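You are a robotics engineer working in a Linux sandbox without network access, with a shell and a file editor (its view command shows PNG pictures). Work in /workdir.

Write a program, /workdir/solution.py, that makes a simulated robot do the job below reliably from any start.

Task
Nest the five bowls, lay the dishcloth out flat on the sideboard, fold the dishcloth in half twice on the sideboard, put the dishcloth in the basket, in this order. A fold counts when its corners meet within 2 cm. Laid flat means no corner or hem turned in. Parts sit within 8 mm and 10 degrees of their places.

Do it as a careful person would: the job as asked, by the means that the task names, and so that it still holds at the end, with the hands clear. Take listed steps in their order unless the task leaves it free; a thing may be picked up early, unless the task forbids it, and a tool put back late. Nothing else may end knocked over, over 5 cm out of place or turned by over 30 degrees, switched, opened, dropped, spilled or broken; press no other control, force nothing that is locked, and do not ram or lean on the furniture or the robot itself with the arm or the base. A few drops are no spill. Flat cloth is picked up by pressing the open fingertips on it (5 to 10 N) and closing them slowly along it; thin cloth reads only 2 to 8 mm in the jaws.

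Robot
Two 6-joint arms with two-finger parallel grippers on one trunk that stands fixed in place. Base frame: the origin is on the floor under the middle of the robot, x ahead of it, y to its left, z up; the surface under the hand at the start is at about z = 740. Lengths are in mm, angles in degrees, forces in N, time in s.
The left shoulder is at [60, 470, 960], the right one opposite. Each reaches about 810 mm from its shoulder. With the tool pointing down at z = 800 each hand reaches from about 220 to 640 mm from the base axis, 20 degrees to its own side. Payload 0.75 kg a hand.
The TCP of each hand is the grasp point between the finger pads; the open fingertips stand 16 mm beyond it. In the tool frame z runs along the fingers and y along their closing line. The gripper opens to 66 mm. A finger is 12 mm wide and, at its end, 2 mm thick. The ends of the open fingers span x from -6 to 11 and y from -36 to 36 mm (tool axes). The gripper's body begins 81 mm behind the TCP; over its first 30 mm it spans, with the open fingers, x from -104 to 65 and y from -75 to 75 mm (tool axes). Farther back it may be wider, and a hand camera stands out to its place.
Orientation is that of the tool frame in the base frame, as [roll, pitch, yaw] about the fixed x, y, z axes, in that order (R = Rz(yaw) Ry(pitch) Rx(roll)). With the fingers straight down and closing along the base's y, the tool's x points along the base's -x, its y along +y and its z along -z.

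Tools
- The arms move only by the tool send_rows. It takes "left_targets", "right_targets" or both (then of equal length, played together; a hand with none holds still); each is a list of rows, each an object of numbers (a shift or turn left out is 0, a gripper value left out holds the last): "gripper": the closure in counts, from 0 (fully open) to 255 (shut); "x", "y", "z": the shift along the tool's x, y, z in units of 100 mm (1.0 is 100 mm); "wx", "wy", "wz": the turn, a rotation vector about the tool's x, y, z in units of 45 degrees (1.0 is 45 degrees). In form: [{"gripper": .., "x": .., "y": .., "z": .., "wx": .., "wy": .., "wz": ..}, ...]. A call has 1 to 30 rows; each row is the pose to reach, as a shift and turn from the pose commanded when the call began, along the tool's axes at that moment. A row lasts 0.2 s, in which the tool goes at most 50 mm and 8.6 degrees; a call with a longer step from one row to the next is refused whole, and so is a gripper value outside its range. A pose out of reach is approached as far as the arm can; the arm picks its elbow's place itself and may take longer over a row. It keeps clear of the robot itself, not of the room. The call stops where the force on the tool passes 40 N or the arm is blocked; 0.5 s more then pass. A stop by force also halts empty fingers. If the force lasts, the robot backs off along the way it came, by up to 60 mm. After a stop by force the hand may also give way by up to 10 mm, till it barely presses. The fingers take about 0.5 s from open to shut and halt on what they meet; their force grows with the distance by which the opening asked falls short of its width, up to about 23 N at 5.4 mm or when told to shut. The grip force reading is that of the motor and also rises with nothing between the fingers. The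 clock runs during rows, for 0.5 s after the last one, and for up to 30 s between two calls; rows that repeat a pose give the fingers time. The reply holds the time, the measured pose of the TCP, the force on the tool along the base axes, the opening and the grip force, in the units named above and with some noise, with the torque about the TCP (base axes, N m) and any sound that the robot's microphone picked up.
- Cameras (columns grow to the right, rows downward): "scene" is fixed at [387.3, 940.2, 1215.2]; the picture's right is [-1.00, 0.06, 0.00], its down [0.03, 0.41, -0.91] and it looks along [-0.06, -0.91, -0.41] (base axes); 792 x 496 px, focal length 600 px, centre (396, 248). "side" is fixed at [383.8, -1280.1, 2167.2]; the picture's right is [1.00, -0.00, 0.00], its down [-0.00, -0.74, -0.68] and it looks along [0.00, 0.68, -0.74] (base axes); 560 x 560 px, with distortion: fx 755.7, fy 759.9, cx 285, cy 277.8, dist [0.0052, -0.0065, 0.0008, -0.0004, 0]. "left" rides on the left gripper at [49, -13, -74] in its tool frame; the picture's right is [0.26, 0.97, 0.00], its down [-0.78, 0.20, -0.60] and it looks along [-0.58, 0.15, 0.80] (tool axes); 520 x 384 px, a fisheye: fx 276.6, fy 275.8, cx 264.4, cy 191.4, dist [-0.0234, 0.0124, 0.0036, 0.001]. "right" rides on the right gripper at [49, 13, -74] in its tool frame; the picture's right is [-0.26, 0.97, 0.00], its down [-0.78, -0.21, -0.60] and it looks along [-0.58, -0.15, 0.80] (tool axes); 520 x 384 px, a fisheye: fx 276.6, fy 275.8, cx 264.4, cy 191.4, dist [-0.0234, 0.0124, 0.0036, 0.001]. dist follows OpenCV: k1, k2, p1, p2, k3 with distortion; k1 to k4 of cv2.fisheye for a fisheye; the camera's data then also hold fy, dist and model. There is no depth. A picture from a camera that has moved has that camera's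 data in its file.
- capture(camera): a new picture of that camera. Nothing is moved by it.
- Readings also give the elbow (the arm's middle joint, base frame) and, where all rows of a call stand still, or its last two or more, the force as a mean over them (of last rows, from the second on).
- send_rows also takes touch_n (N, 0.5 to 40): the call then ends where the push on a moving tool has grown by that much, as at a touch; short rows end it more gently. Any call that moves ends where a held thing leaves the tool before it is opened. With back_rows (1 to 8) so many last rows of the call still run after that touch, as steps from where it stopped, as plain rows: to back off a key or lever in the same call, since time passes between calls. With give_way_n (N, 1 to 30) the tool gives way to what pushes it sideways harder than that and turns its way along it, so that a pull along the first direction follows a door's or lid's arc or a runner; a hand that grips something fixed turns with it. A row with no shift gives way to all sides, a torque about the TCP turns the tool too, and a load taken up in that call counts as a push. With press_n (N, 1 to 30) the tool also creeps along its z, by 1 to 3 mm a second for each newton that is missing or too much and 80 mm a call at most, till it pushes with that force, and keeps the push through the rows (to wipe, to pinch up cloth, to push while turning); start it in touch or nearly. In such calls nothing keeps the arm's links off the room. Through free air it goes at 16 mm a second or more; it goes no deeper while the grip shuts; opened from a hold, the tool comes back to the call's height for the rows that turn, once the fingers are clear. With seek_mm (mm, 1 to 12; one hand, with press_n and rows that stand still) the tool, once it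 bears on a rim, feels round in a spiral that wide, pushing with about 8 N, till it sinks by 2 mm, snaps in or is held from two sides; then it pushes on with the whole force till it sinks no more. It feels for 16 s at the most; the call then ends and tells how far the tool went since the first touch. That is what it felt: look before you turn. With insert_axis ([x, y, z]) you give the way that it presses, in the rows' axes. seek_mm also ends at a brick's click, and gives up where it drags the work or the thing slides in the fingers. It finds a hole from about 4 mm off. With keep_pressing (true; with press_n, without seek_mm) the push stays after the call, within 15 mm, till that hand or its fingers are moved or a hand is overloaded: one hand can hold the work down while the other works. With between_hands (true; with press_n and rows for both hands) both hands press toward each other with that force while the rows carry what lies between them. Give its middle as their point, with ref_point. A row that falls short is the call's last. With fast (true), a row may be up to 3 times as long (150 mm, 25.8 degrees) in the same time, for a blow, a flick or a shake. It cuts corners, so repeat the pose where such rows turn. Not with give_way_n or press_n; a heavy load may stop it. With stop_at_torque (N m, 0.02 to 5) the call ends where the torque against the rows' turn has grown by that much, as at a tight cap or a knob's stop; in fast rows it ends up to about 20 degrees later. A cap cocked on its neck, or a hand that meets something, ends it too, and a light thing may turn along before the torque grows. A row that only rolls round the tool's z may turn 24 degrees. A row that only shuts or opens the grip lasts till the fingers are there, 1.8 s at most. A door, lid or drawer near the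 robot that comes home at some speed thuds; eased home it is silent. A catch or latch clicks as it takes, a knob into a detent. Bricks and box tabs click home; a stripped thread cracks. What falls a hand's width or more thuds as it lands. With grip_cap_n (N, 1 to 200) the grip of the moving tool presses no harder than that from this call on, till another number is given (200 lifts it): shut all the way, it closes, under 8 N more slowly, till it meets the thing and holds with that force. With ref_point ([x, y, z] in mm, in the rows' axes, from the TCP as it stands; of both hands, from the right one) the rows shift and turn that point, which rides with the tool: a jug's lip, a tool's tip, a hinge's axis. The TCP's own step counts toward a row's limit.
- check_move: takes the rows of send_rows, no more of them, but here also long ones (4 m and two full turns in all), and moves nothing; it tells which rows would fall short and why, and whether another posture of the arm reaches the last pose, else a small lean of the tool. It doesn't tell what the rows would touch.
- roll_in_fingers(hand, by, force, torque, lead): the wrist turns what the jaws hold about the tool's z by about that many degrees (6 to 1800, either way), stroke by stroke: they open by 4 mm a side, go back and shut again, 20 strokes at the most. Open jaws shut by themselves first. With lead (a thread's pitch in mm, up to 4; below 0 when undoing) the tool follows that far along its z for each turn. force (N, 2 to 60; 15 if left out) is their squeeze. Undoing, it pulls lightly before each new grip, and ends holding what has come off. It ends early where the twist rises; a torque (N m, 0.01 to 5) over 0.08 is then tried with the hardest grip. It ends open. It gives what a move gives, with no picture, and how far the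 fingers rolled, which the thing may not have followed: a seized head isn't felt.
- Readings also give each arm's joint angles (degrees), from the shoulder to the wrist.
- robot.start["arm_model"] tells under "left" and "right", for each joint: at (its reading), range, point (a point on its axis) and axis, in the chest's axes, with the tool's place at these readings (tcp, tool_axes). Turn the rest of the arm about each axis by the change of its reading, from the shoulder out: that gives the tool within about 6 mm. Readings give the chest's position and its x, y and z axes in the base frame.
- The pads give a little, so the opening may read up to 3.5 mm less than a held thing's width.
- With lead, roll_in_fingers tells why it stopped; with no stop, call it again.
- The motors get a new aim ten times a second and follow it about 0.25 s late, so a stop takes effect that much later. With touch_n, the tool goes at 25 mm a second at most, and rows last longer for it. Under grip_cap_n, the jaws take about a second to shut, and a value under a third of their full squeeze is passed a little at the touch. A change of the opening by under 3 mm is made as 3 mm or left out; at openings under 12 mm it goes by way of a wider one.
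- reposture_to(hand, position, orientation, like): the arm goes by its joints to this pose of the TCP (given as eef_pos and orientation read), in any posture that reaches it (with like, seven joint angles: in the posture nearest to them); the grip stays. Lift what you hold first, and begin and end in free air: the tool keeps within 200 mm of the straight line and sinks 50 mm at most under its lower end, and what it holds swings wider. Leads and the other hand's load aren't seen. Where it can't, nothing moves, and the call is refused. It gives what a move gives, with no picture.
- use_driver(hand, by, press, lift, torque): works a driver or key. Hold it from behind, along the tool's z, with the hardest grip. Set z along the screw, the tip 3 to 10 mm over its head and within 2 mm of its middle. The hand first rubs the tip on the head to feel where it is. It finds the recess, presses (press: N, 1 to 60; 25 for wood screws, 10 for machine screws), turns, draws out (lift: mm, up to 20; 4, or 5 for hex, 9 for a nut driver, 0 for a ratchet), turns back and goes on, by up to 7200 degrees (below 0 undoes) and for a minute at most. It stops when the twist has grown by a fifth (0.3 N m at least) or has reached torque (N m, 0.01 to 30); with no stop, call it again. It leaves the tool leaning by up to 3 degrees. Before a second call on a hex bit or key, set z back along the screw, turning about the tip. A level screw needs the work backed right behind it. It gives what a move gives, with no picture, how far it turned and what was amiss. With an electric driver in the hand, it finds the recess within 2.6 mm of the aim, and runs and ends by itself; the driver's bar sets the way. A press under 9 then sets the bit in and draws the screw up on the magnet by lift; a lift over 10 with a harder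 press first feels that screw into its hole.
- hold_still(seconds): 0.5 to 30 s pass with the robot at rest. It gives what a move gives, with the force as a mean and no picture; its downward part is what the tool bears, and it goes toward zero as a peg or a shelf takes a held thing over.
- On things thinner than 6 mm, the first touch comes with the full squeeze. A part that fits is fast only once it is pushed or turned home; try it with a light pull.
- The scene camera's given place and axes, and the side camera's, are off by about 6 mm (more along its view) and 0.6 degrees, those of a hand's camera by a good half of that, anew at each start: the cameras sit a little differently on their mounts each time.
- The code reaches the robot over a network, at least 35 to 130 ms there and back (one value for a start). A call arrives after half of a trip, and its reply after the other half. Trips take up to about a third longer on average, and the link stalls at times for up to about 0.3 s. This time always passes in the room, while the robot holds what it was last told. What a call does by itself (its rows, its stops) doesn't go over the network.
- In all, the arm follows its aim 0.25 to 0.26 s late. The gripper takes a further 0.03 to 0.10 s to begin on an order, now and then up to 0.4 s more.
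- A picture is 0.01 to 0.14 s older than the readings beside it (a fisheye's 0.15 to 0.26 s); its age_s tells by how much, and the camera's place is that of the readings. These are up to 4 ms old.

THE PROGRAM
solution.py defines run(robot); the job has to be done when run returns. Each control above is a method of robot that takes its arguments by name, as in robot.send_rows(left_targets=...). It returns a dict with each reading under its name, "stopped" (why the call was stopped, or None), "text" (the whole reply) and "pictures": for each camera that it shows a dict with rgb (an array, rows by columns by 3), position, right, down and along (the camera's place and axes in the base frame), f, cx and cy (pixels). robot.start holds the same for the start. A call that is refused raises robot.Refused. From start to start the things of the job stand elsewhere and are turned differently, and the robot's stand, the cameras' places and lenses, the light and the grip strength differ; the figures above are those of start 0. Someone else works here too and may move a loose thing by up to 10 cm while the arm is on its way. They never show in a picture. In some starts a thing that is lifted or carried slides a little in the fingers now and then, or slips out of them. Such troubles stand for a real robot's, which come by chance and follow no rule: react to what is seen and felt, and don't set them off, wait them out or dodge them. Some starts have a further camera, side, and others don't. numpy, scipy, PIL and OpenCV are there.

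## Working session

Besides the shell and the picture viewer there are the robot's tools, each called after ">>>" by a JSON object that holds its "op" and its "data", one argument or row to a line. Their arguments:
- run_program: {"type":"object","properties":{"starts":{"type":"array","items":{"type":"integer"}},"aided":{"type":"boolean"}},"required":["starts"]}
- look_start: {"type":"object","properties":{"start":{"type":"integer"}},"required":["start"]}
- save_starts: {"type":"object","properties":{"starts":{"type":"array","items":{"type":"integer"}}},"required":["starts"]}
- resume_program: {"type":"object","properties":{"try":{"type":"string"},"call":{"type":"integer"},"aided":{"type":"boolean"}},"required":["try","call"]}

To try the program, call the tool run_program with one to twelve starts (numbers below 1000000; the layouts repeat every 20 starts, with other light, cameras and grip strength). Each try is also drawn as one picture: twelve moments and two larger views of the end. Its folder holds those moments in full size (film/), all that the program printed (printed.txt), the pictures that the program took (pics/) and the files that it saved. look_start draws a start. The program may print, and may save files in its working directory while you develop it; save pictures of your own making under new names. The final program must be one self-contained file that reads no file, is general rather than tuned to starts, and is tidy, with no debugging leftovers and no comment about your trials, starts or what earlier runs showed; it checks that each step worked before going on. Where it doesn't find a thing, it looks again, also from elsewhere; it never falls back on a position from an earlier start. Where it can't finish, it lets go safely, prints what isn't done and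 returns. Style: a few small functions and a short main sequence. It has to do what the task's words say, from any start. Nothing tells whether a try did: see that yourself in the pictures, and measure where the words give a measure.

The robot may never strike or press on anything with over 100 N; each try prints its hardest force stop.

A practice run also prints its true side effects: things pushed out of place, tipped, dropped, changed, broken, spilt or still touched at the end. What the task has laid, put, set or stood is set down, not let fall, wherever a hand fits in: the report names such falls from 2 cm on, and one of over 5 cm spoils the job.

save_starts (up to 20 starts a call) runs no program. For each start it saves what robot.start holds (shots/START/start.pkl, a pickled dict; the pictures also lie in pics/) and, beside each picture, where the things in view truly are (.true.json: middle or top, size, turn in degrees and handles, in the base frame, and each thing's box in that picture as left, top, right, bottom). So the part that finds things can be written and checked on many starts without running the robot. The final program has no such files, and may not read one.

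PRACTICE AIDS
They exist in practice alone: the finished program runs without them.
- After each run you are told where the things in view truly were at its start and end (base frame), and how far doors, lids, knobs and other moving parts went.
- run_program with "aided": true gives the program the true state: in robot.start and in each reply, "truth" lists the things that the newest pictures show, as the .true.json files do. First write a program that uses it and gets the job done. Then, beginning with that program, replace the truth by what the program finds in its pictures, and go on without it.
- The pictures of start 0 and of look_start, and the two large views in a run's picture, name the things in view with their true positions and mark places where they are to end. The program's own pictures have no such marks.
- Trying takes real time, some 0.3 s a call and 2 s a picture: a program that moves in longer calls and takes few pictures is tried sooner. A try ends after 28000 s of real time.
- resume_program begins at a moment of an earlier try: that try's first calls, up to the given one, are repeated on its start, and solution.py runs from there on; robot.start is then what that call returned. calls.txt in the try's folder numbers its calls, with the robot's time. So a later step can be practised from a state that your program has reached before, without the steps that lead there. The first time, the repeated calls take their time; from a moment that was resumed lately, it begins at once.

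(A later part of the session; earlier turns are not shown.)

```bash
cd /workdir && wc -l src/*.py dev/hook.py && cat src/6_cloth.py src/7_main.py
```

```text
  308 src/1_core.py
   63 src/2_ways.py
  279 src/3_view.py
  196 src/4_bowls.py
  129 src/5_cloth_view.py
  327 src/6_cloth.py
   28 src/7_main.py
   64 dev/hook.py
 1394 total
# ---------------------------------------------------------------- laying the cloth flat

FLAT = at((420, 5))                           # middle of the cloth when it lies spread
OUTWARD = (135, -135, -45, 45)                # to its corners: near left, near right, far right, far left


def touching(point, yaw, lean, heading):
    """Pose in which the lower edge of the leaning fingertips is at the point's height."""
    return point + UP * 5.5 * np.sin(np.radians(abs(lean))), pointing(yaw, lean, heading)


def draw(body, corners):
    """Press a fingertip on each of the corners {index: place} and slide it to where it belongs."""
    starts, ends = {}, {}
    for index, corner in corners.items():
        arm, out = body.left if OUTWARD[index] > 0 else body.right, level(OUTWARD[index])
        goal = FLAT + np.sign(out) * (BREADTH / 2, LENGTH / 2, 0) + 3 * out
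        start, end = (at(point - 24 * out, 2) for point in (corner, goal))
        farthest = max(start, end, key=lambda point: apart(point, arm.points[0]))
        away = bearing(farthest - arm.points[0])
        lean = next((lean for lean in (0, 10, 20, 30) if arm.ease(touching(farthest, away, lean, away)) > 14), 35)
        starts[arm], ends[arm] = touching(start, away, lean, away), touching(end, away, lean, away)
        travel(body, arm, shifted(starts[arm], 45 * UP), clearance=55, width=12, rest=0)
    body.go(raised(starts, 14), speed=80, tolerance=1.5)
    body.go(raised(starts, 2), speed=40, rest=0)
    body.go(raised(starts, 0), press=6)
    body.go(raised(ends, 0), press=6, speed=40, rest=2)
    body.go(raised(ends, 70), speed=70, rest=0)


def raised(poses, height):
    """Routes that take the hands to so high over their poses."""
    return {arm: [shifted(pose, height * UP)] for arm, pose in poses.items()}


def lies_flat(corners, plans):
    """Whether the cloth is as long, broad and large as it can be, and where it was drawn to."""
    sides = [apart(corners[i], corners[(i + 1) % 4]) for i in range(4)]
    area = np.any([plan.cloth for plan in plans], axis=0).sum() / (LENGTH * BREADTH)
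    diagonals = [apart(corners[i], corners[i + 2]) for i in range(2)]
    trace("flat?", np.round(sides), np.round(diagonals), round(area, 3), truly(body=None))
    return (min(np.array(sides) - 2 * (LENGTH, BREADTH)) > -11 and area > 0.91
            and min(diagonals) > np.hypot(LENGTH, BREADTH) - 12 and apart(np.mean(corners, axis=0), FLAT) < 20)


def lay_flat(body):
    """Draw the corners out, singly and then against each other, till the cloth lies flat; its corners."""
    plan = find_cloth(body)
    corners = [plan.corner(heading) for heading in OUTWARD]
    for count, indices in enumerate([(2,), (3,), (0,)] + [(3, 1), (2, 0)] * 5):
        if count >= 6:
            corners, plans = map(list, zip(*[see_corner(body, *each) for each in zip(OUTWARD, corners)]))
            if lies_flat(corners, plans + [find_cloth(body)]):
                return corners
        else:
            for index in indices:
                corners[index], _ = see_corner(body, OUTWARD[index], corners[index])
        draw(body, {index: corners[index] for index in indices})
        trace("drawn", indices, truly(body))
        for index in indices:
            corners[index] = FLAT + np.sign(level(OUTWARD[index])) * (BREADTH / 2, LENGTH / 2, 0)
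    raise Unfinished("the dishcloth would not lie flat")


# ---------------------------------------------------------------- pinching it up

def roll_of(axes):
    """By how many degrees the fingers' closing line is off level."""
    return np.degrees(np.arcsin(axes[2, 1]))


def press_level(body, poses, force, free):
    """Bear down with a force beyond the free loads, rolling each hand till both its fingertips bear."""
    goals, push = dict(poses), dict.fromkeys(poses, 0.6 * force)
    for _ in range(6):
        commands = {}
        for arm, goal in goals.items():
            commands[arm], arm.aim, arm.lead = arm.commands_along([goal] * 2, push[arm])
        body.send(commands)
        rolls = {arm: roll_of(arm.pose[1]) for arm in poses}
        lacks = {arm: force - (arm.load - free[arm]) for arm in poses}
        if max(map(abs, rolls.values())) < 0.3 and max(lacks.values()) < 1:
            break
        for arm, (tip, axes) in goals.items():
            if abs(rolls[arm]) >= 0.3:
                goals[arm] = tip, turn(-rolls[arm] * unit(np.cross(axes[:, 1], UP))) @ axes
            push[arm] += 0.7 * max(lacks[arm], 0)
    trace("press", [((arm.pose[0] - poses[arm][0]).round(1).tolist(), round(arm.load - free[arm], 1), round(rolls[arm], 2)) for arm in poses])


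def shut_slowly(body, arms):
    """Shut the fingers at 40 mm a second."""
    for _ in range(3):
        if body.fingers(arms, 0, rows=max(2, round(max(arm.width for arm in arms) / 8))):
            break


def check_hold(arms):
    if not all(arm.holding for arm in arms):
        raise Mishap("the fingers did not catch the dishcloth")


def pinch(body, poses, force):
    """Press the open fingertips on flat cloth and close them along it."""
    arms = list(poses)
    body.go(raised(poses, 14), speed=80, tolerance=1.2)
    body.go(raised(poses, 4), speed=30)
    free = {arm: arm.load for arm in arms}
    for _ in range(3):
        press_level(body, poses, force, free)
        body.fingers(arms, 0, rows=max(2, round(max(arm.width for arm in arms) / 8)))
        if max(arm.width for arm in arms) < 6:
            break
    trace("closed", [(arm.width, round(arm.load - free[arm], 1)) for arm in arms], truly(body))
    check_hold(arms)


def scoop(body, arm, pose, opening=44, back=0):
    """Close on a crease from its side, the lower fingertip staying down on the sideboard."""
    def opened(width, height=0):
        return shifted(pose, (height + abs(pose[1][2, 1]) * width / 2) * UP)

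    travel(body, arm, shifted(opened(opening, 40), back), clearance=70, width=opening, rest=0)
    body.go({arm: [shifted(opened(opening, 12), back)]}, speed=60, tolerance=1.2)
    if np.any(back):
        body.go({arm: [shifted(opened(opening), back)]}, speed=30, tolerance=1.5)
    body.go({arm: [opened(opening)]}, speed=30, tolerance=1.5)
    widths = np.linspace(opening, 0, 7)[1:]
    commands, arm.aim, arm.lead = arm.commands_along([opened(width) for width in widths], 0)
    body.send({arm: commands}, list(widths))
    shut_slowly(body, [arm])
    trace("scooped", arm.width, (arm.pose[0] - pose[0]).round(1), truly(body))
    check_hold([arm])


def release(body, arms):
    """Open the fingers a little and draw them back along themselves."""
    body.fingers(arms, 18)
    body.go({arm: [shifted(arm.goal, -55 * arm.goal[1][:, 2])] for arm in arms}, speed=60, rest=0)


# ---------------------------------------------------------------- the first fold

STRIP = at((352, -50))                        # where the hands lay down the first crease


def hem_grip(body, arm, near, far):
    """Hover over the middle of the hem between two corners; the pose for pinching it there."""
    along = bearing(far - near)
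    inward = along - 90 * arm.side
    middle = (near + far) / 2 + 19 * level(inward)
    travel(body, arm, shifted(touching(middle, inward - 11, 8, inward - 11), 45 * UP), 60, width=41, rest=2)
    view = body.look(arm)
    hem, border = Plan(view, body).edge(middle, inward + 180), nearest_border(view, middle, along)
    trace("hem", arm.name, round(apart(hem, middle), 1), None if border is None else (border - middle).round(1), truly(body))
    if abs(apart(hem, middle) - 19) > 14:
        raise Mishap("the dishcloth is no longer where it was laid")
    spot = (middle if border is None else border) + (19 - apart(hem, middle)) * level(inward)
    return touching(at(spot, 2), inward - 11, 8, inward - 11)


def fold_once(body, corners):
    """Lift the cloth by the middles of its short hems, so that it hangs in half, and lay it down."""
    poses = {body.right: hem_grip(body, body.right, corners[1], corners[2]),
             body.left: hem_grip(body, body.left, corners[0], corners[3])}
    pinch(body, poses, 9)
    left, right = (poses[arm][0] for arm in body.arms)

    def station(middle, height, roll):
        return {arm: (at(middle + [0, arm.side * (apart(left, right) / 2 + 1.5), 0], height),
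                      turn([0, -roll, 0]) @ pointing(-90 * arm.side, 8, -90 * arm.side)) for arm in body.arms}

    carry(body, [station((left + right) / 2, 150, 0), station(STRIP + [150, 0, 0], 145, 10)], tolerance=2.5)
    body.robot.hold_still(seconds=1)
    trace("hang", truly(body))
    carry(body, [station(STRIP + [ahead, 0, 0], height, roll) for ahead, height, roll in (
        (145, 130, 12), (115, 110, 15), (62, 68, 25), (18, 24, 32), (0, 10, 32))], speed=60)
    trace("low", [(arm.pose[0] - arm.goal[0]).round(1).tolist() for arm in body.arms], truly(body))
    release(body, body.arms)


# ---------------------------------------------------------------- the second fold

ASIDE = at((400, 330), 170), pointing()       # where the left hand waits
INSET = np.array([15.0, 19.0, 0.0])           # from the left fingertips to the corner that they hold


def crease_hold(point, lean=25, roll=25):
    """Right hand on the first crease: its tips swung along it by lean, and toward the hems by roll."""
    return point, turn([lean, 0, 0]) @ turn([0, -roll, 0]) @ pointing(90)


def corner_hold(point, dip=38, roll=90):
    """Left hand at the strip's end, closing sideways at roll 0 and from above and below at roll 90."""
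    return point, pointing(-90, 90 - dip, -90) @ turn([0, 0, 180 + roll])


def raise_end(body):
    """Take the strip by the left end of its crease and raise that, so that the corners stand out."""
    left, right = body.arms
    middle = check_fold(find_cloth(body), (BREADTH / 2, LENGTH))[0]
    plan = Plan(overlook(body, left, middle + [-35, LENGTH / 2 - 10, 0], 200), body)
    end = plan.edge(middle + [-20, LENGTH / 2 - 50, 0], 90)
    spot = at(Plan(plan.view, body, 14).edge(end - [0, 18, 0], 180) + [12, 0, 0], 5)
    trace("crease", end.round(1), spot.round(1), truly(body))
    travel(body, left, ASIDE, rest=0)
    scoop(body, right, crease_hold(spot))
    carry(body, [{right: crease_hold(at(spot + [x, y, 0], height), lean, roll)} for x, y, height, lean, roll in (
        (5, -2, 30, 28, 15), (25, -12, 90, 38, 0), (45, -35, 150, 50, -3), (50, -55, 190, 60, 0),
        (50, -68, 188, 60, 0))], speed=60, tolerance=1.5)


def raised_corner(body):
    """The corners that stand out from the raised end, where two lines of sight to them cross."""
    arm, top = body.left, body.right.pose[0]
    weights, moments = np.zeros((3, 3)), np.zeros(3)
    for offset, dip in (((-10, 75, -25), 58), ((-10, 115, -75), 38)):
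        travel(body, arm, corner_hold(top + offset, dip, 0), clearance=150 * (dip > 50), width=OPEN, rest=2)
        plan = Plan(body.look(arm), body, 0, red=0.11)
        if len(plan.points) < 1000:
            raise Mishap("the raised end of the dishcloth was not seen")
        sight = unit(plan.corner(90) - plan.view.eye)
        across = np.eye(3) - np.outer(sight, sight)
        weights, moments = weights + across, moments + across @ plan.view.eye
    corner = np.linalg.solve(weights, moments)
    trace("hanging", (corner - top).round(1), round(np.linalg.norm(corner - top)), (true_corners()[[0, 3]] - corner).round(1).tolist())
    if abs(np.linalg.norm(corner - top) - 125) > 25:
        raise Mishap("the corners of the dishcloth do not stand out")
    return corner


def take_corner(body):
    """Take the raised corners by their faces and spread the end level between the hands; its span."""
    left, right = body.arms
    top, corner = right.pose[0], raised_corner(body)
    axes = corner_hold(corner, roll=0)[1]
    grip = corner + axes @ [INSET[0], 0, INSET[1]] + [3, 0, 0]
    body.go({left: [(grip - 30 * axes[:, 2], axes)]}, speed=60, rest=0)
    body.go({left: [(grip, axes)]}, speed=40, tolerance=1.5)
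    shut_slowly(body, [left])
    trace("in", left.width, (left.pose[0] - grip).round(1), ((true_corners()[[0, 3]] - left.pose[0]) @ -axes[:, [0, 2]]).round(1).tolist(), truly(body))
    check_hold([left])
    span = np.linalg.norm(grip - top)

    def station(roll):
        point = top + roll * np.array([-0.5, 0.3, 0.5])
        way = np.cos(np.radians(roll)) * unit(grip - top) + np.sin(np.radians(roll)) * level(0)
        return {right: crease_hold(point, 60 + roll / 9, roll / 9), left: corner_hold(point + span * way, roll=roll)}

    carry(body, [station(roll) for roll in (20, 40, 60, 75, 90)], speed=60)
    trace("spread", round(span), truly(body))
    return span


def base_corner(body):
    """Corner and heading of the half that lies on the sideboard, as the left hand sees them under it."""
    plan = Plan(body.look(body.left), body)
    corner = plan.corner(45)
    near = plan.points[np.linalg.norm(plan.points - corner[:2], axis=1) < 65]
    return corner, (cv2.minAreaRect(near.astype(np.float32))[2] + 45) % 90 - 45


def lay_over(body, span):
    """Hang the strip, lay its lower half down and bring the held end back over it; the quarter's middle."""
    left, right = body.arms

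    def station(y, height, lean, dip=38, roll=5, x=350 + span, heading=0):
        spin, point = turn(heading * UP), at((x, y), height)
        return {right: (point + spin @ [-span, 3, 8], spin @ crease_hold(point, lean, roll)[1]),
                left: (point, spin @ corner_hold(point, dip)[1])}

    carry(body, [station(130, 290, 85, 45), station(195, 336, 95, 48)][V['full']:], speed=80, tolerance=2)
    trace("hang", right.pose[0].round(), left.pose[0].round(), truly(body))
    checkpoint(body, "hang", span)
    carry(body, [station(*each) for each in ((125, 316, 95, 48), (55, 296, 95, 48), (15, 270, 92, 46),
                                             (-25, 235, 90, 44), (-60, 195, 85, 42), (-80, 143, 80))])
    trace("turn", left.pose[0].round(), truly(body))
    carry(body, [station(152 * np.sin(np.radians(angle)) - 74, 135 * np.cos(np.radians(angle)) + 12, lean, roll=roll)
                 for angle, lean, roll in ((15, 68, 0), (35, 52, -3), (55, 38, 0), (67, 32, 6))], speed=60, tolerance=1.5)
    base, heading = base_corner(body)
    trace("hover", base.round(), round(heading), (true_corners()[[1, 2]] - base)[:, :2].round().tolist(), truly(body))
    x, y, _ = base - turn(heading * UP) @ INSET
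    carry(body, [station(y - 2, 35, 26, 38, 12, x, heading)], speed=50, tolerance=1.5)
    carry(body, [station(y, 14, 25, 38, 15, x, heading)], speed=40, tolerance=1.5)
    trace("low", left.pose[0].round(), truly(body))
    release(body, [right])
    trace("rfree", truly(body))
    pin = at(base - (48, 55, 0), 7), pointing(0, 35, 80)
    travel(body, right, shifted(pin, [0, -15, 45]), clearance=60, width=OPEN, rest=2)
    body.look(right)
    body.go({right: [shifted(pin, 14 * UP)]}, speed=60, width=3, rest=2, tolerance=2)
    body.go({right: [pin]}, speed=30, press=3, rest=2)
    trace("pinned", (right.pose[0] - pin[0]).round(), truly(body))
    body.go({left: [shifted(left.goal, 3 * UP)]}, width=10, rest=3)
    body.go({left: [shifted(left.goal, [0, back, up]) for back, up in ((22, 2), (40, 20), (50, 70))]}, speed=40)
    trace("out", truly(body))
    body.go({right: [shifted(pin, 60 * UP)]}, speed=50)
    travel(body, left, ASIDE, rest=0)
    return at(base - [BREADTH / 4, LENGTH / 4, 0])


# ---------------------------------------------------------------- putting it in the basket

def put_in_basket(body, point):
    """Take the quarter near a point by its crease and draw it over the basket's rim."""
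    arm = body.right
    basket, turned = find_basket(body)
    plan = Plan(overlook(body, arm, point + [10, 25, 0], 280), body, 5)
    middle, heading = check_fold(plan, (BREADTH / 2, LENGTH / 2))
    crease = Plan(plan.view, body, 14).edge(middle, heading - 90)
    spot, entry = at(crease + V['deep'] * level(heading + 90), V['low']), basket + 150 * level(turned + 90)

    def hold(point, height, heading, lean):
        return at(point, height), pointing(heading, lean, heading + 90)

    scoop(body, arm, hold(spot, V['low'], heading, V['lean']), V['open'], V['back'] * level(heading - 90))
    way = [hold(crease, 25, heading, 35), hold((spot + entry) / 2 + [12, 0, 0], 50, turned, 35)]
    way += [hold(basket + ahead * level(turned - 90) + [aside, 0, 0], height, turned, lean)
            for ahead, aside, height, lean in ((-150, 8, 78, 30), (-70, 5, 78, 30), (0, 0, 68, 22),
                                               (48, 0, 38, 8), (77, 0, 14, 0))]
    carry(body, [{arm: pose} for pose in way[:-1]], speed=50, tolerance=3)
    trace("rim", truly(body))
    carry(body, [{arm: way[-1]}], speed=50)
    release(body, [arm])
    middle = check_fold(Plan(overlook(body, arm, basket - [20, 10, 0], 280), body, 12), (BREADTH / 2, LENGTH / 2))[0]
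    if apart(middle, basket) > 35:
        raise Unfinished("the dishcloth is not wholly in the basket")
# ---------------------------------------------------------------- the job

def do_job(body):
    for arm in body.arms:
        body.begin(arm)
    calibrate(body, body.bowls, survey(body))
    trace([arm.offset.round(1).tolist() for arm in body.arms], round(body.front, 1), round(body.wall, 1))
    nest_bowls(body)
    make_room(body)
    checkpoint(body, "slid")
    corners = lay_flat(body)
    checkpoint(body, "flat", corners)
    fold_once(body, corners)
    checkpoint(body, "fold1")
    raise_end(body)
    quarter = lay_over(body, take_corner(body))
    checkpoint(body, "fold2", quarter)
    put_in_basket(body, quarter)


def run(robot):
    body = Body(robot)
    try:
        do_job(body)
    except (Unfinished, robot.Refused) as why:
        trace("UNFINISHED", why)
        print(f"Not done: {why}.")
    let_go(body, body.arms)
```

View /workdir/v/a.jpg

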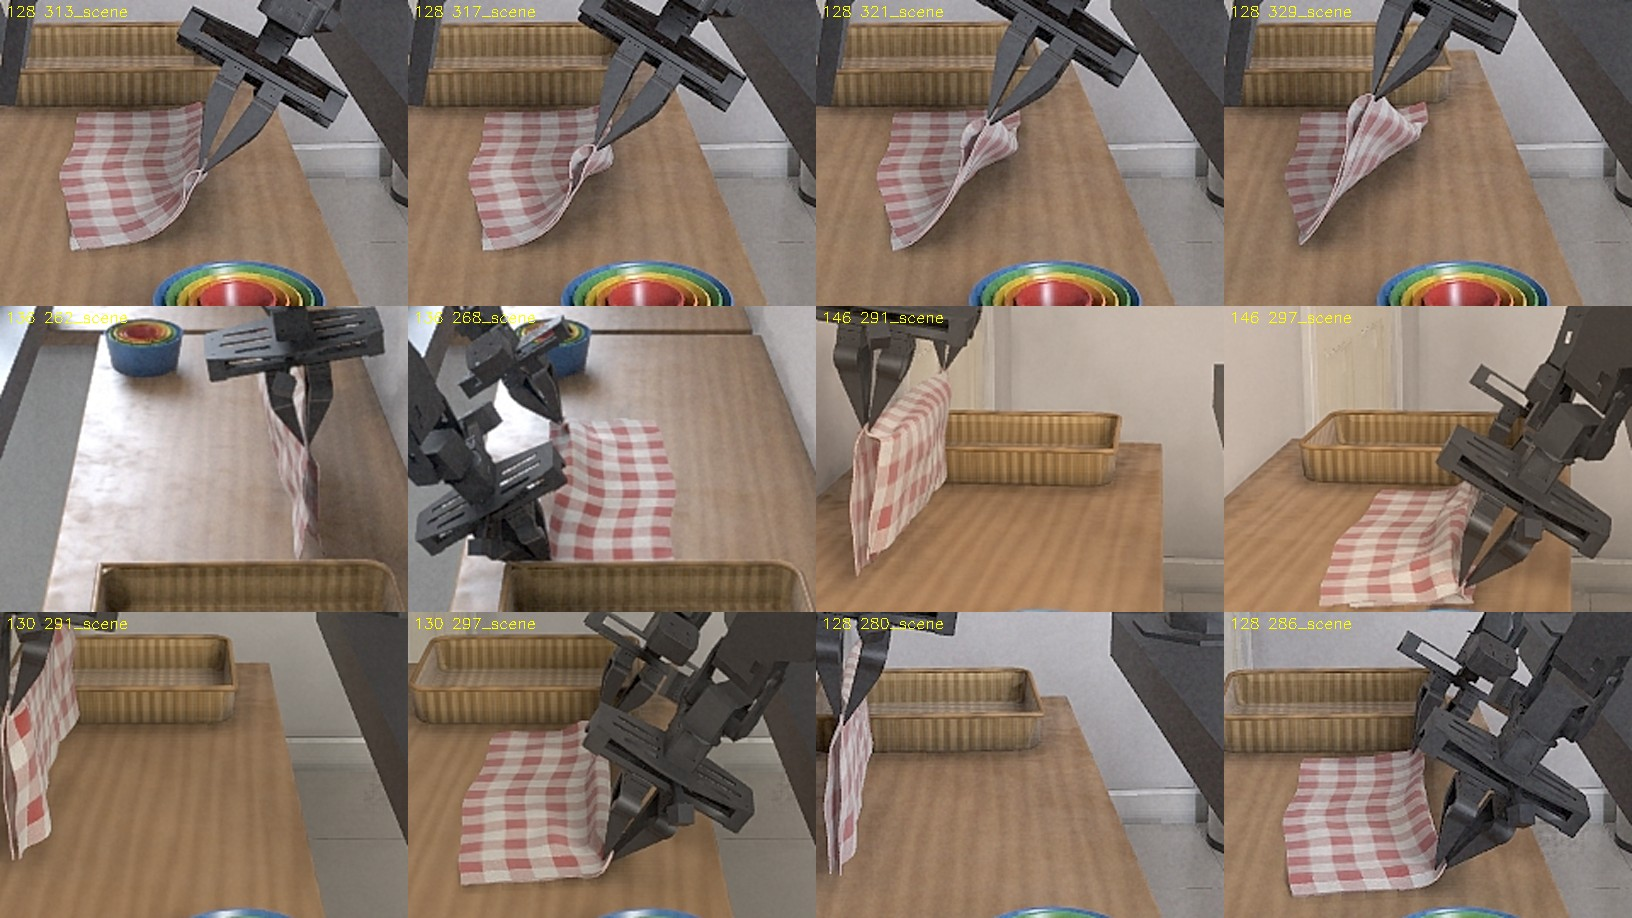

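```bash
cd /workdir && cat src/1_core.py src/2_ways.py
```

```text
"""Nest five bowls, spread a dishcloth, fold it in half twice and lay it in the basket.

Lengths are in mm and angles in degrees, in the robot's base frame. The arms' readings are
off by several degrees, so they are first calibrated against what the hand cameras see.
"""
import cv2
import numpy as np
from scipy.spatial.transform import Rotation

TOP = 740.0                                   # height of the sideboard's top
UP = np.array([0.0, 0.0, 1.0])
OPEN = 66.0                                   # widest opening of the fingers
TIP = np.array([3.5, 0.0, 16.0])              # middle of the fingertips, tool frame
HAND = np.array([(x, side * y, z) for side in (-1, 1) for x, y, z in [   # the hand's outermost points
    (-106, 24, -92), (-106, 24, -140), (-37, 75, -65), (37, 75, -65), (-37, 75, -105), (37, 75, -105),
    (67, 28, -70), (-32, 55, -45), (32, 55, -45), (-40, 40, -210), (40, 40, -210)]], float)


class Unfinished(Exception):
    """A step of the job could not be done."""


class Mishap(Unfinished):
    """A try at a step went wrong; it may be made again."""


# ---------------------------------------------------------------- geometry

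def unit(v):
    return v / np.maximum(np.linalg.norm(v, axis=-1, keepdims=True), 1e-9)


def turn(vector):
    return Rotation.from_rotvec(vector, degrees=True).as_matrix()


def turn_vector(matrix):
    return Rotation.from_matrix(matrix).as_rotvec(degrees=True)


def level(heading):
    return np.array([np.cos(np.radians(heading)), np.sin(np.radians(heading)), 0.0])


def bearing(vector):
    return np.degrees(np.arctan2(vector[1], vector[0]))


def apart(a, b):
    """Distance between two points, seen from above."""
    return np.linalg.norm(a[:2] - b[:2])


def at(xy, height=0.0):
    """The point so high over the sideboard."""
    return np.array([xy[0], xy[1], TOP + height])


def pointing(yaw=0.0, lean=0.0, heading=0.0):
    """Tool axes: fingers down, turned by yaw, their tips then swung by lean toward heading."""
    return turn(lean * level(heading - 90)) @ turn(yaw * UP) @ np.diag([-1.0, 1.0, -1.0])


def fit(misses, expected, spread, scales, start=None):
    """Parameters that make the misses (pixels) small, outliers aside, and stay near the expected.

    One Gauss-Newton step is made for each scale, the size of miss that still counts in full."""
    x = np.array(expected if start is None else start, float)
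    stiffness = (3.0 / np.asarray(spread, float)) ** 2
    for scale in scales:
        here = misses(x)
        slopes = np.array([misses(x + step) - here for step in np.eye(len(x)) * 0.02]) / 0.02
        weighted = slopes / (1 + (here / scale) ** 2)
        x -= np.linalg.solve(weighted @ slopes.T + np.diag(stiffness),
                             weighted @ here + stiffness * (x - expected))
    return x


# ---------------------------------------------------------------- arms

class Arm:
    """One arm. Poses are (fingertip point, tool axes), corrected by the calibration."""
    JOINTS = [0, 1, 3, 4, 5, 6]
    FRICTION = np.array([0.12, 0.95, 0.35, 0.12, 0.17, 0.12])     # each joint's dead band
    GIVE = np.array([0.33, 0.36, 0.2, 0.5, 0.15, 0.8])            # its yield, degrees per N m
    asked = OPEN                                                  # the opening last asked for

    def __init__(self, name, start):
        model = start["arm_model"][name]
        chest, axes = np.array(start["chest position"]), np.array(start["chest axes"])
        self.name, self.side = name, 1 if name == "left" else -1
        self.zero, self.range = (np.array(model[key])[self.JOINTS] for key in ("at", "range"))
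        self.points = chest + np.array(model["point"])[self.JOINTS] @ axes
        self.axes = unit(np.array(model["axis"])[self.JOINTS] @ axes)
        self.tool = (chest + model["tcp"] @ axes,
                     Rotation.from_matrix((model["tool_axes"] @ axes).T).as_matrix())
        self.offset = np.zeros(6)             # true joint angles less their readings
        self.read(start)
        self.rebase()
        tcp, axes, _ = self.chain(self.joints)
        picture = start["pictures"][name]
        lens = np.array([picture[key] for key in ("right", "down", "along")]).T
        self.mount = ((picture["position"] - tcp) @ axes,
                      Rotation.from_matrix(axes.T @ lens).as_matrix())

    def chain(self, joints):
        """TCP, tool axes and Jacobian at these joint angles."""
        spin, shift, points, axes = np.eye(3), np.zeros(3), [], []
        turns = turn(self.axes * (joints - self.zero)[:, None])
        for step, point, axis in zip(turns, self.points, self.axes):
            points.append(spin @ point + shift)
            axes.append(spin @ axis)
            shift, spin = shift + spin @ (point - step @ point), spin @ step
        tcp, axes = spin @ self.tool[0] + shift, np.array(axes)
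        jacobian = np.vstack([np.radians(np.cross(axes, tcp - points)).T, 3 * axes.T])
        return tcp, spin @ self.tool[1], jacobian

    def solve(self, tcp, axes, joints):
        """Joint angles near the given ones for a pose of the TCP, or None."""
        for _ in range(30):
            here, now, jacobian = self.chain(joints)
            miss = np.r_[tcp - here, 3 * turn_vector(axes @ now.T)]
            if np.linalg.norm(miss) < 0.03:
                return joints
            step = np.linalg.solve(jacobian.T @ jacobian + 0.01 * np.eye(6), jacobian.T @ miss)
            joints = joints + step / max(1.0, abs(step).max() / 25)
        return None

    def joints_for(self, pose, near):
        """Readings at which the fingertips truly have this pose, or None."""
        joints = self.solve(pose[0] - pose[1] @ TIP, pose[1], near + self.offset)
        return None if joints is None else joints - self.offset

    def pose_at(self, joints):
        tcp, axes, _ = self.chain(joints + self.offset)
        return tcp + axes @ TIP, axes

    def posture(self, pose):
        """Readings for a pose with the elbow up and the wrist not wound round, or None."""
        swing = -self.side * bearing(pose[0] - self.points[0])
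        yaw = bearing(np.cross(pose[1][:, 1], UP))
        joints = self.joints_for(pose, np.array([swing, 30, 80, 0, 65, swing + self.side * yaw]))
        return None if joints is None else (joints + 180) % 360 - 180

    def ease(self, pose):
        """Degrees to spare in a pose before a joint limit, a stretched elbow or a straight wrist."""
        joints = self.posture(pose)
        if joints is None:
            return -90.0
        limits = np.r_[joints - self.range[:, 0], self.range[:, 1] - joints].min()
        return min(limits - 3, joints[2] - 28, joints[4] - 12)

    def read(self, reply):
        axes = Rotation.from_euler("xyz", reply[self.name + "_orientation"], degrees=True)
        joints = np.array(reply[self.name + "_joint angles"])[self.JOINTS]
        exact = self.solve(np.array(reply[self.name + "_eef_pos"]), axes.as_matrix(), joints)
        self.joints = joints if exact is None else exact
        self.width = reply[self.name + "_width"]
        self.force = np.array(reply[self.name + "_force"])
        shoulder = self.chain(self.joints)[2][:, 1]
        torque = np.degrees(shoulder[:3]) @ self.force + 1000 * shoulder[3:] / 3 @ reply[self.name + "_moment"]
        self.load = torque / np.degrees(shoulder[2])      # upward force, as the shoulder feels it

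    def rebase(self):
        """Take the present readings as the command, as the robot does after a stop."""
        self.aim = self.command = self.joints
        self.lead = np.zeros(6)               # slack taken up in the way each joint last moved
        self.sag = np.zeros(6)                # what the command needs beyond the aim

    @property
    def pose(self):
        return self.pose_at(self.joints)

    @property
    def holding(self):
        return self.asked == 0 and 0.8 < self.width < 16

    @property
    def goal(self):
        return self.pose_at(self.aim)

    def commands_along(self, poses, press):
        """Joint commands that lead through the poses, bearing down with a force, slack taken up."""
        aim, lead, commands = self.aim, self.lead, []
        for pose in poses:
            joints = self.joints_for(pose, aim)
            if joints is None:
                raise Unfinished(f"the {self.name} hand cannot reach {pose[0].round()}")
            aim, lead = joints, np.clip(lead + 5 * (joints - aim), -self.FRICTION, self.FRICTION)
            torque = -press * np.degrees(self.chain(aim)[2][2]) / 1000 if press else 0.0
            commands.append(aim + lead + self.sag + self.GIVE * torque)
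        return commands, aim, lead

    def row(self, base, command):
        """The row that takes the arm from one joint command to another."""
        (tcp0, axes0, _), (tcp, axes, _) = self.chain(base), self.chain(command)
        return np.r_[(tcp - tcp0) @ axes0 / 100, turn_vector(axes0.T @ axes) / 45]


def between(start, end, share):
    return (start[0] + share * (end[0] - start[0]),
            turn(share * turn_vector(end[1] @ start[1].T)) @ start[1])


def shifted(pose, shift):
    return pose[0] + shift, pose[1]


class Body:
    """Both arms, the link to the robot and what is known of the sideboard."""

    def __init__(self, robot):
        self.robot = robot
        self.left, self.right = Arm("left", robot.start), Arm("right", robot.start)
        self.arms = (self.left, self.right)
        self.front = self.wall = None         # x of the top's front and back edges
        self.bowls = bowl_set()

    def send(self, commands, grip=None, **options):
        """Play joint commands {arm: [...]}, with openings per row; False if the robot stopped."""
        trail = {arm: [arm.command] for arm in commands}
        widths = []
        for index in range(len(next(iter(commands.values())))):
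            steps = [arm.row(trail[arm][-1], commands[arm][index]) for arm in commands]
            parts = int(max(max(np.linalg.norm(s[:3]) / 0.46, np.linalg.norm(s[3:]) / 0.18)
                            for s in steps)) + 1
            for arm in commands:
                trail[arm] += list(np.linspace(trail[arm][-1], commands[arm][index], parts + 1)[1:])
            widths += [None if grip is None else grip[index]] * parts
        for first in range(0, len(widths), 30):
            targets = {}
            for arm in commands:
                rows = []
                for command, width in zip(trail[arm][first + 1:first + 31], widths[first:]):
                    row = arm.row(trail[arm][first], command).tolist()
                    rows.append(dict(zip(("x", "y", "z", "wx", "wy", "wz"), row)))
                    if width is not None:
                        rows[-1]["gripper"], arm.asked = float(255 * (1 - width / OPEN)), width
                targets[arm.name + "_targets"] = rows
                arm.command = command
            reply = self.robot.send_rows(**targets, **options)
            for arm in self.arms:
                arm.read(reply)
            if reply["stopped"] or "out of reach" in reply["text"]:
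                for arm in commands:
                    arm.rebase()
                return False
        return True

    def move(self, routes, speed=180.0, width=None, rest=1, press=0.0, **options):
        """Take arms through their poses {arm: [...]} in step; False if the robot stopped."""
        trails = {arm: [arm.goal] for arm in routes}
        for index in range(len(next(iter(routes.values())))):
            legs = [(trails[arm][-1], routes[arm][index]) for arm in routes]
            rows = int(max(max(np.linalg.norm(b[0] - a[0]) / (0.2 * speed),
                               np.linalg.norm(turn_vector(b[1] @ a[1].T)) / 7) for a, b in legs)) + 1
            for arm, (start, end) in zip(routes, legs):
                trails[arm] += [between(start, end, k / rows) for k in range(1, rows + 1)]
        plans = {arm: arm.commands_along(trail[1:] + trail[-1:] * rest, press)
                 for arm, trail in trails.items()}
        commands = {arm: plan[0] for arm, plan in plans.items()}
        for arm, plan in plans.items():
            arm.aim, arm.lead = plan[1:]
        count = len(next(iter(commands.values())))
        return self.send(commands, None if width is None else [width] * count, **options)

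    def go(self, routes, tolerance=None, **how):
        """Move through free air and, with a tolerance, correct until the readings are within it."""
        if not self.move(routes, **how):
            raise Mishap("an arm was stopped on its way")
        for _ in range(5 if tolerance else 0):
            off = [arm for arm in routes if np.linalg.norm(arm.pose[0] - arm.goal[0]) > tolerance]
            if not off:
                break
            for arm in off:
                miss = arm.aim - arm.joints
                arm.lead = np.where(abs(miss) > 0.1, np.sign(miss) * arm.FRICTION, arm.lead)
                arm.sag = np.clip(arm.sag + miss * (abs(miss) > 0.1), -2, 2)
            self.send({arm: [arm.aim + arm.lead + arm.sag] * 2 for arm in off})

    def fingers(self, arms, width, rows=1):
        """Bring the fingers to an opening, over so many rows."""
        widths = np.linspace(max(arm.width for arm in arms), width, rows + 1)[1:]
        return self.send({arm: [arm.command] * rows for arm in arms}, list(widths))

    def room(self, pose):
        """How far the hand stays from the wall and from the robot's stand."""
        depth = pose[0][0] + (HAND - TIP) @ pose[1][0]
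        return min(self.wall - depth.max(), depth.min() - self.front + 50)

    def park_pose(self, arm):
        return at((340, 400 * arm.side), 210), pointing()

    def begin(self, arm):
        """Go to the rest pose by an absolute move, so that the command is known from here on."""
        tip, axes = self.park_pose(arm)
        angles = Rotation.from_matrix(axes).as_euler("xyz", degrees=True)
        reply = self.robot.reposture_to(hand=arm.name, position=(tip - axes @ TIP).tolist(),
                                        orientation=angles.tolist())
        arm.read(reply)
        arm.rebase()
        arm.aim = arm.command = arm.joints_for((tip, axes), arm.joints)

    def look(self, arm):
        picture = self.robot.capture(camera=arm.name)["pictures"][arm.name]
        return View(picture, arm)



# ---------------------------------------------------------------- ways of the hands

def travel(body, arm, pose, clearance=75.0, **how):
    """Go to a pose by a way on which the fingertips keep a height over the sideboard."""
    start, end = [(at(p, max(p[2] - TOP, clearance)), axes) for p, axes in (arm.goal, pose)]
    route = [start] if start[0][2] > arm.goal[0][2] + 1 else []
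    joints = arm.posture(pose)
    if joints is not None and abs(joints - arm.aim)[5] > 80:
        for share in (1 / 3, 2 / 3):
            route.append((between(start, end, share)[0], arm.pose_at(arm.aim + share * (joints - arm.aim))[1]))
    route += [end] if end[0][2] > pose[0][2] + 1 else []
    body.go({arm: route + [pose]}, **how)


def make_way(body, arm, point):
    """Take the other hand off to its own side, if it is near a point that this one is going to."""
    other = body.right if arm is body.left else body.left
    if (other.goal[0][1] - point[1]) * other.side < 230:
        aside = np.clip(point[1] + 300 * other.side, -420, 420)
        travel(body, other, (at((340, aside), 150), pointing()), rest=0)


def overlook(body, arm, point, distance=230):
    """A view of a point from as nearly straight above as the arm allows."""
    make_way(body, arm, point)
    sight = np.array([-0.33, 0.08 * arm.side, 0.94])
    away = bearing(point - arm.points[0])
    for lean, heading in ((-16, 0), (-8, 0), (0, 0), (10, away), (20, away), (30, away), (40, away)):
        axes = pointing(0, lean, heading)
        pose = point - axes @ (distance * sight + arm.mount[0] - TIP), axes
        if arm.ease(pose) > 8 and body.room(pose) > 15:
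            break
    travel(body, arm, pose, rest=2, width=OPEN)
    return body.look(arm)


def carry(body, stations, speed=70, tolerance=None):
    """Take what the hands hold through the stations, each a pose for every hand."""
    for station in stations:
        routes = {arm: [pose] for arm, pose in station.items()}
        for _ in range(3):
            arrived = body.move(routes, speed, rest=int(station is stations[-1]))
            if not all(arm.holding for arm in station):
                raise Mishap("the fingers lost their hold")
            if arrived:
                break
        else:
            raise Mishap("an arm was stopped on its way")
    if tolerance:
        body.go(routes, tolerance=tolerance)


def let_go(body, arms):
    """Set down whatever these hands hold, open them and raise them clear."""
    holding = [arm for arm in arms if arm.holding]
    if holding:
        body.move({arm: [(at(arm.pose[0], 18), arm.pose[1])] for arm in holding}, speed=60, touch_n=10)
        body.fingers(holding, 12)
    body.move({arm: [(at(arm.pose[0], max(85, arm.pose[0][2] - TOP)), arm.pose[1])] for arm in arms}, speed=70)
    body.fingers(arms, OPEN)
```

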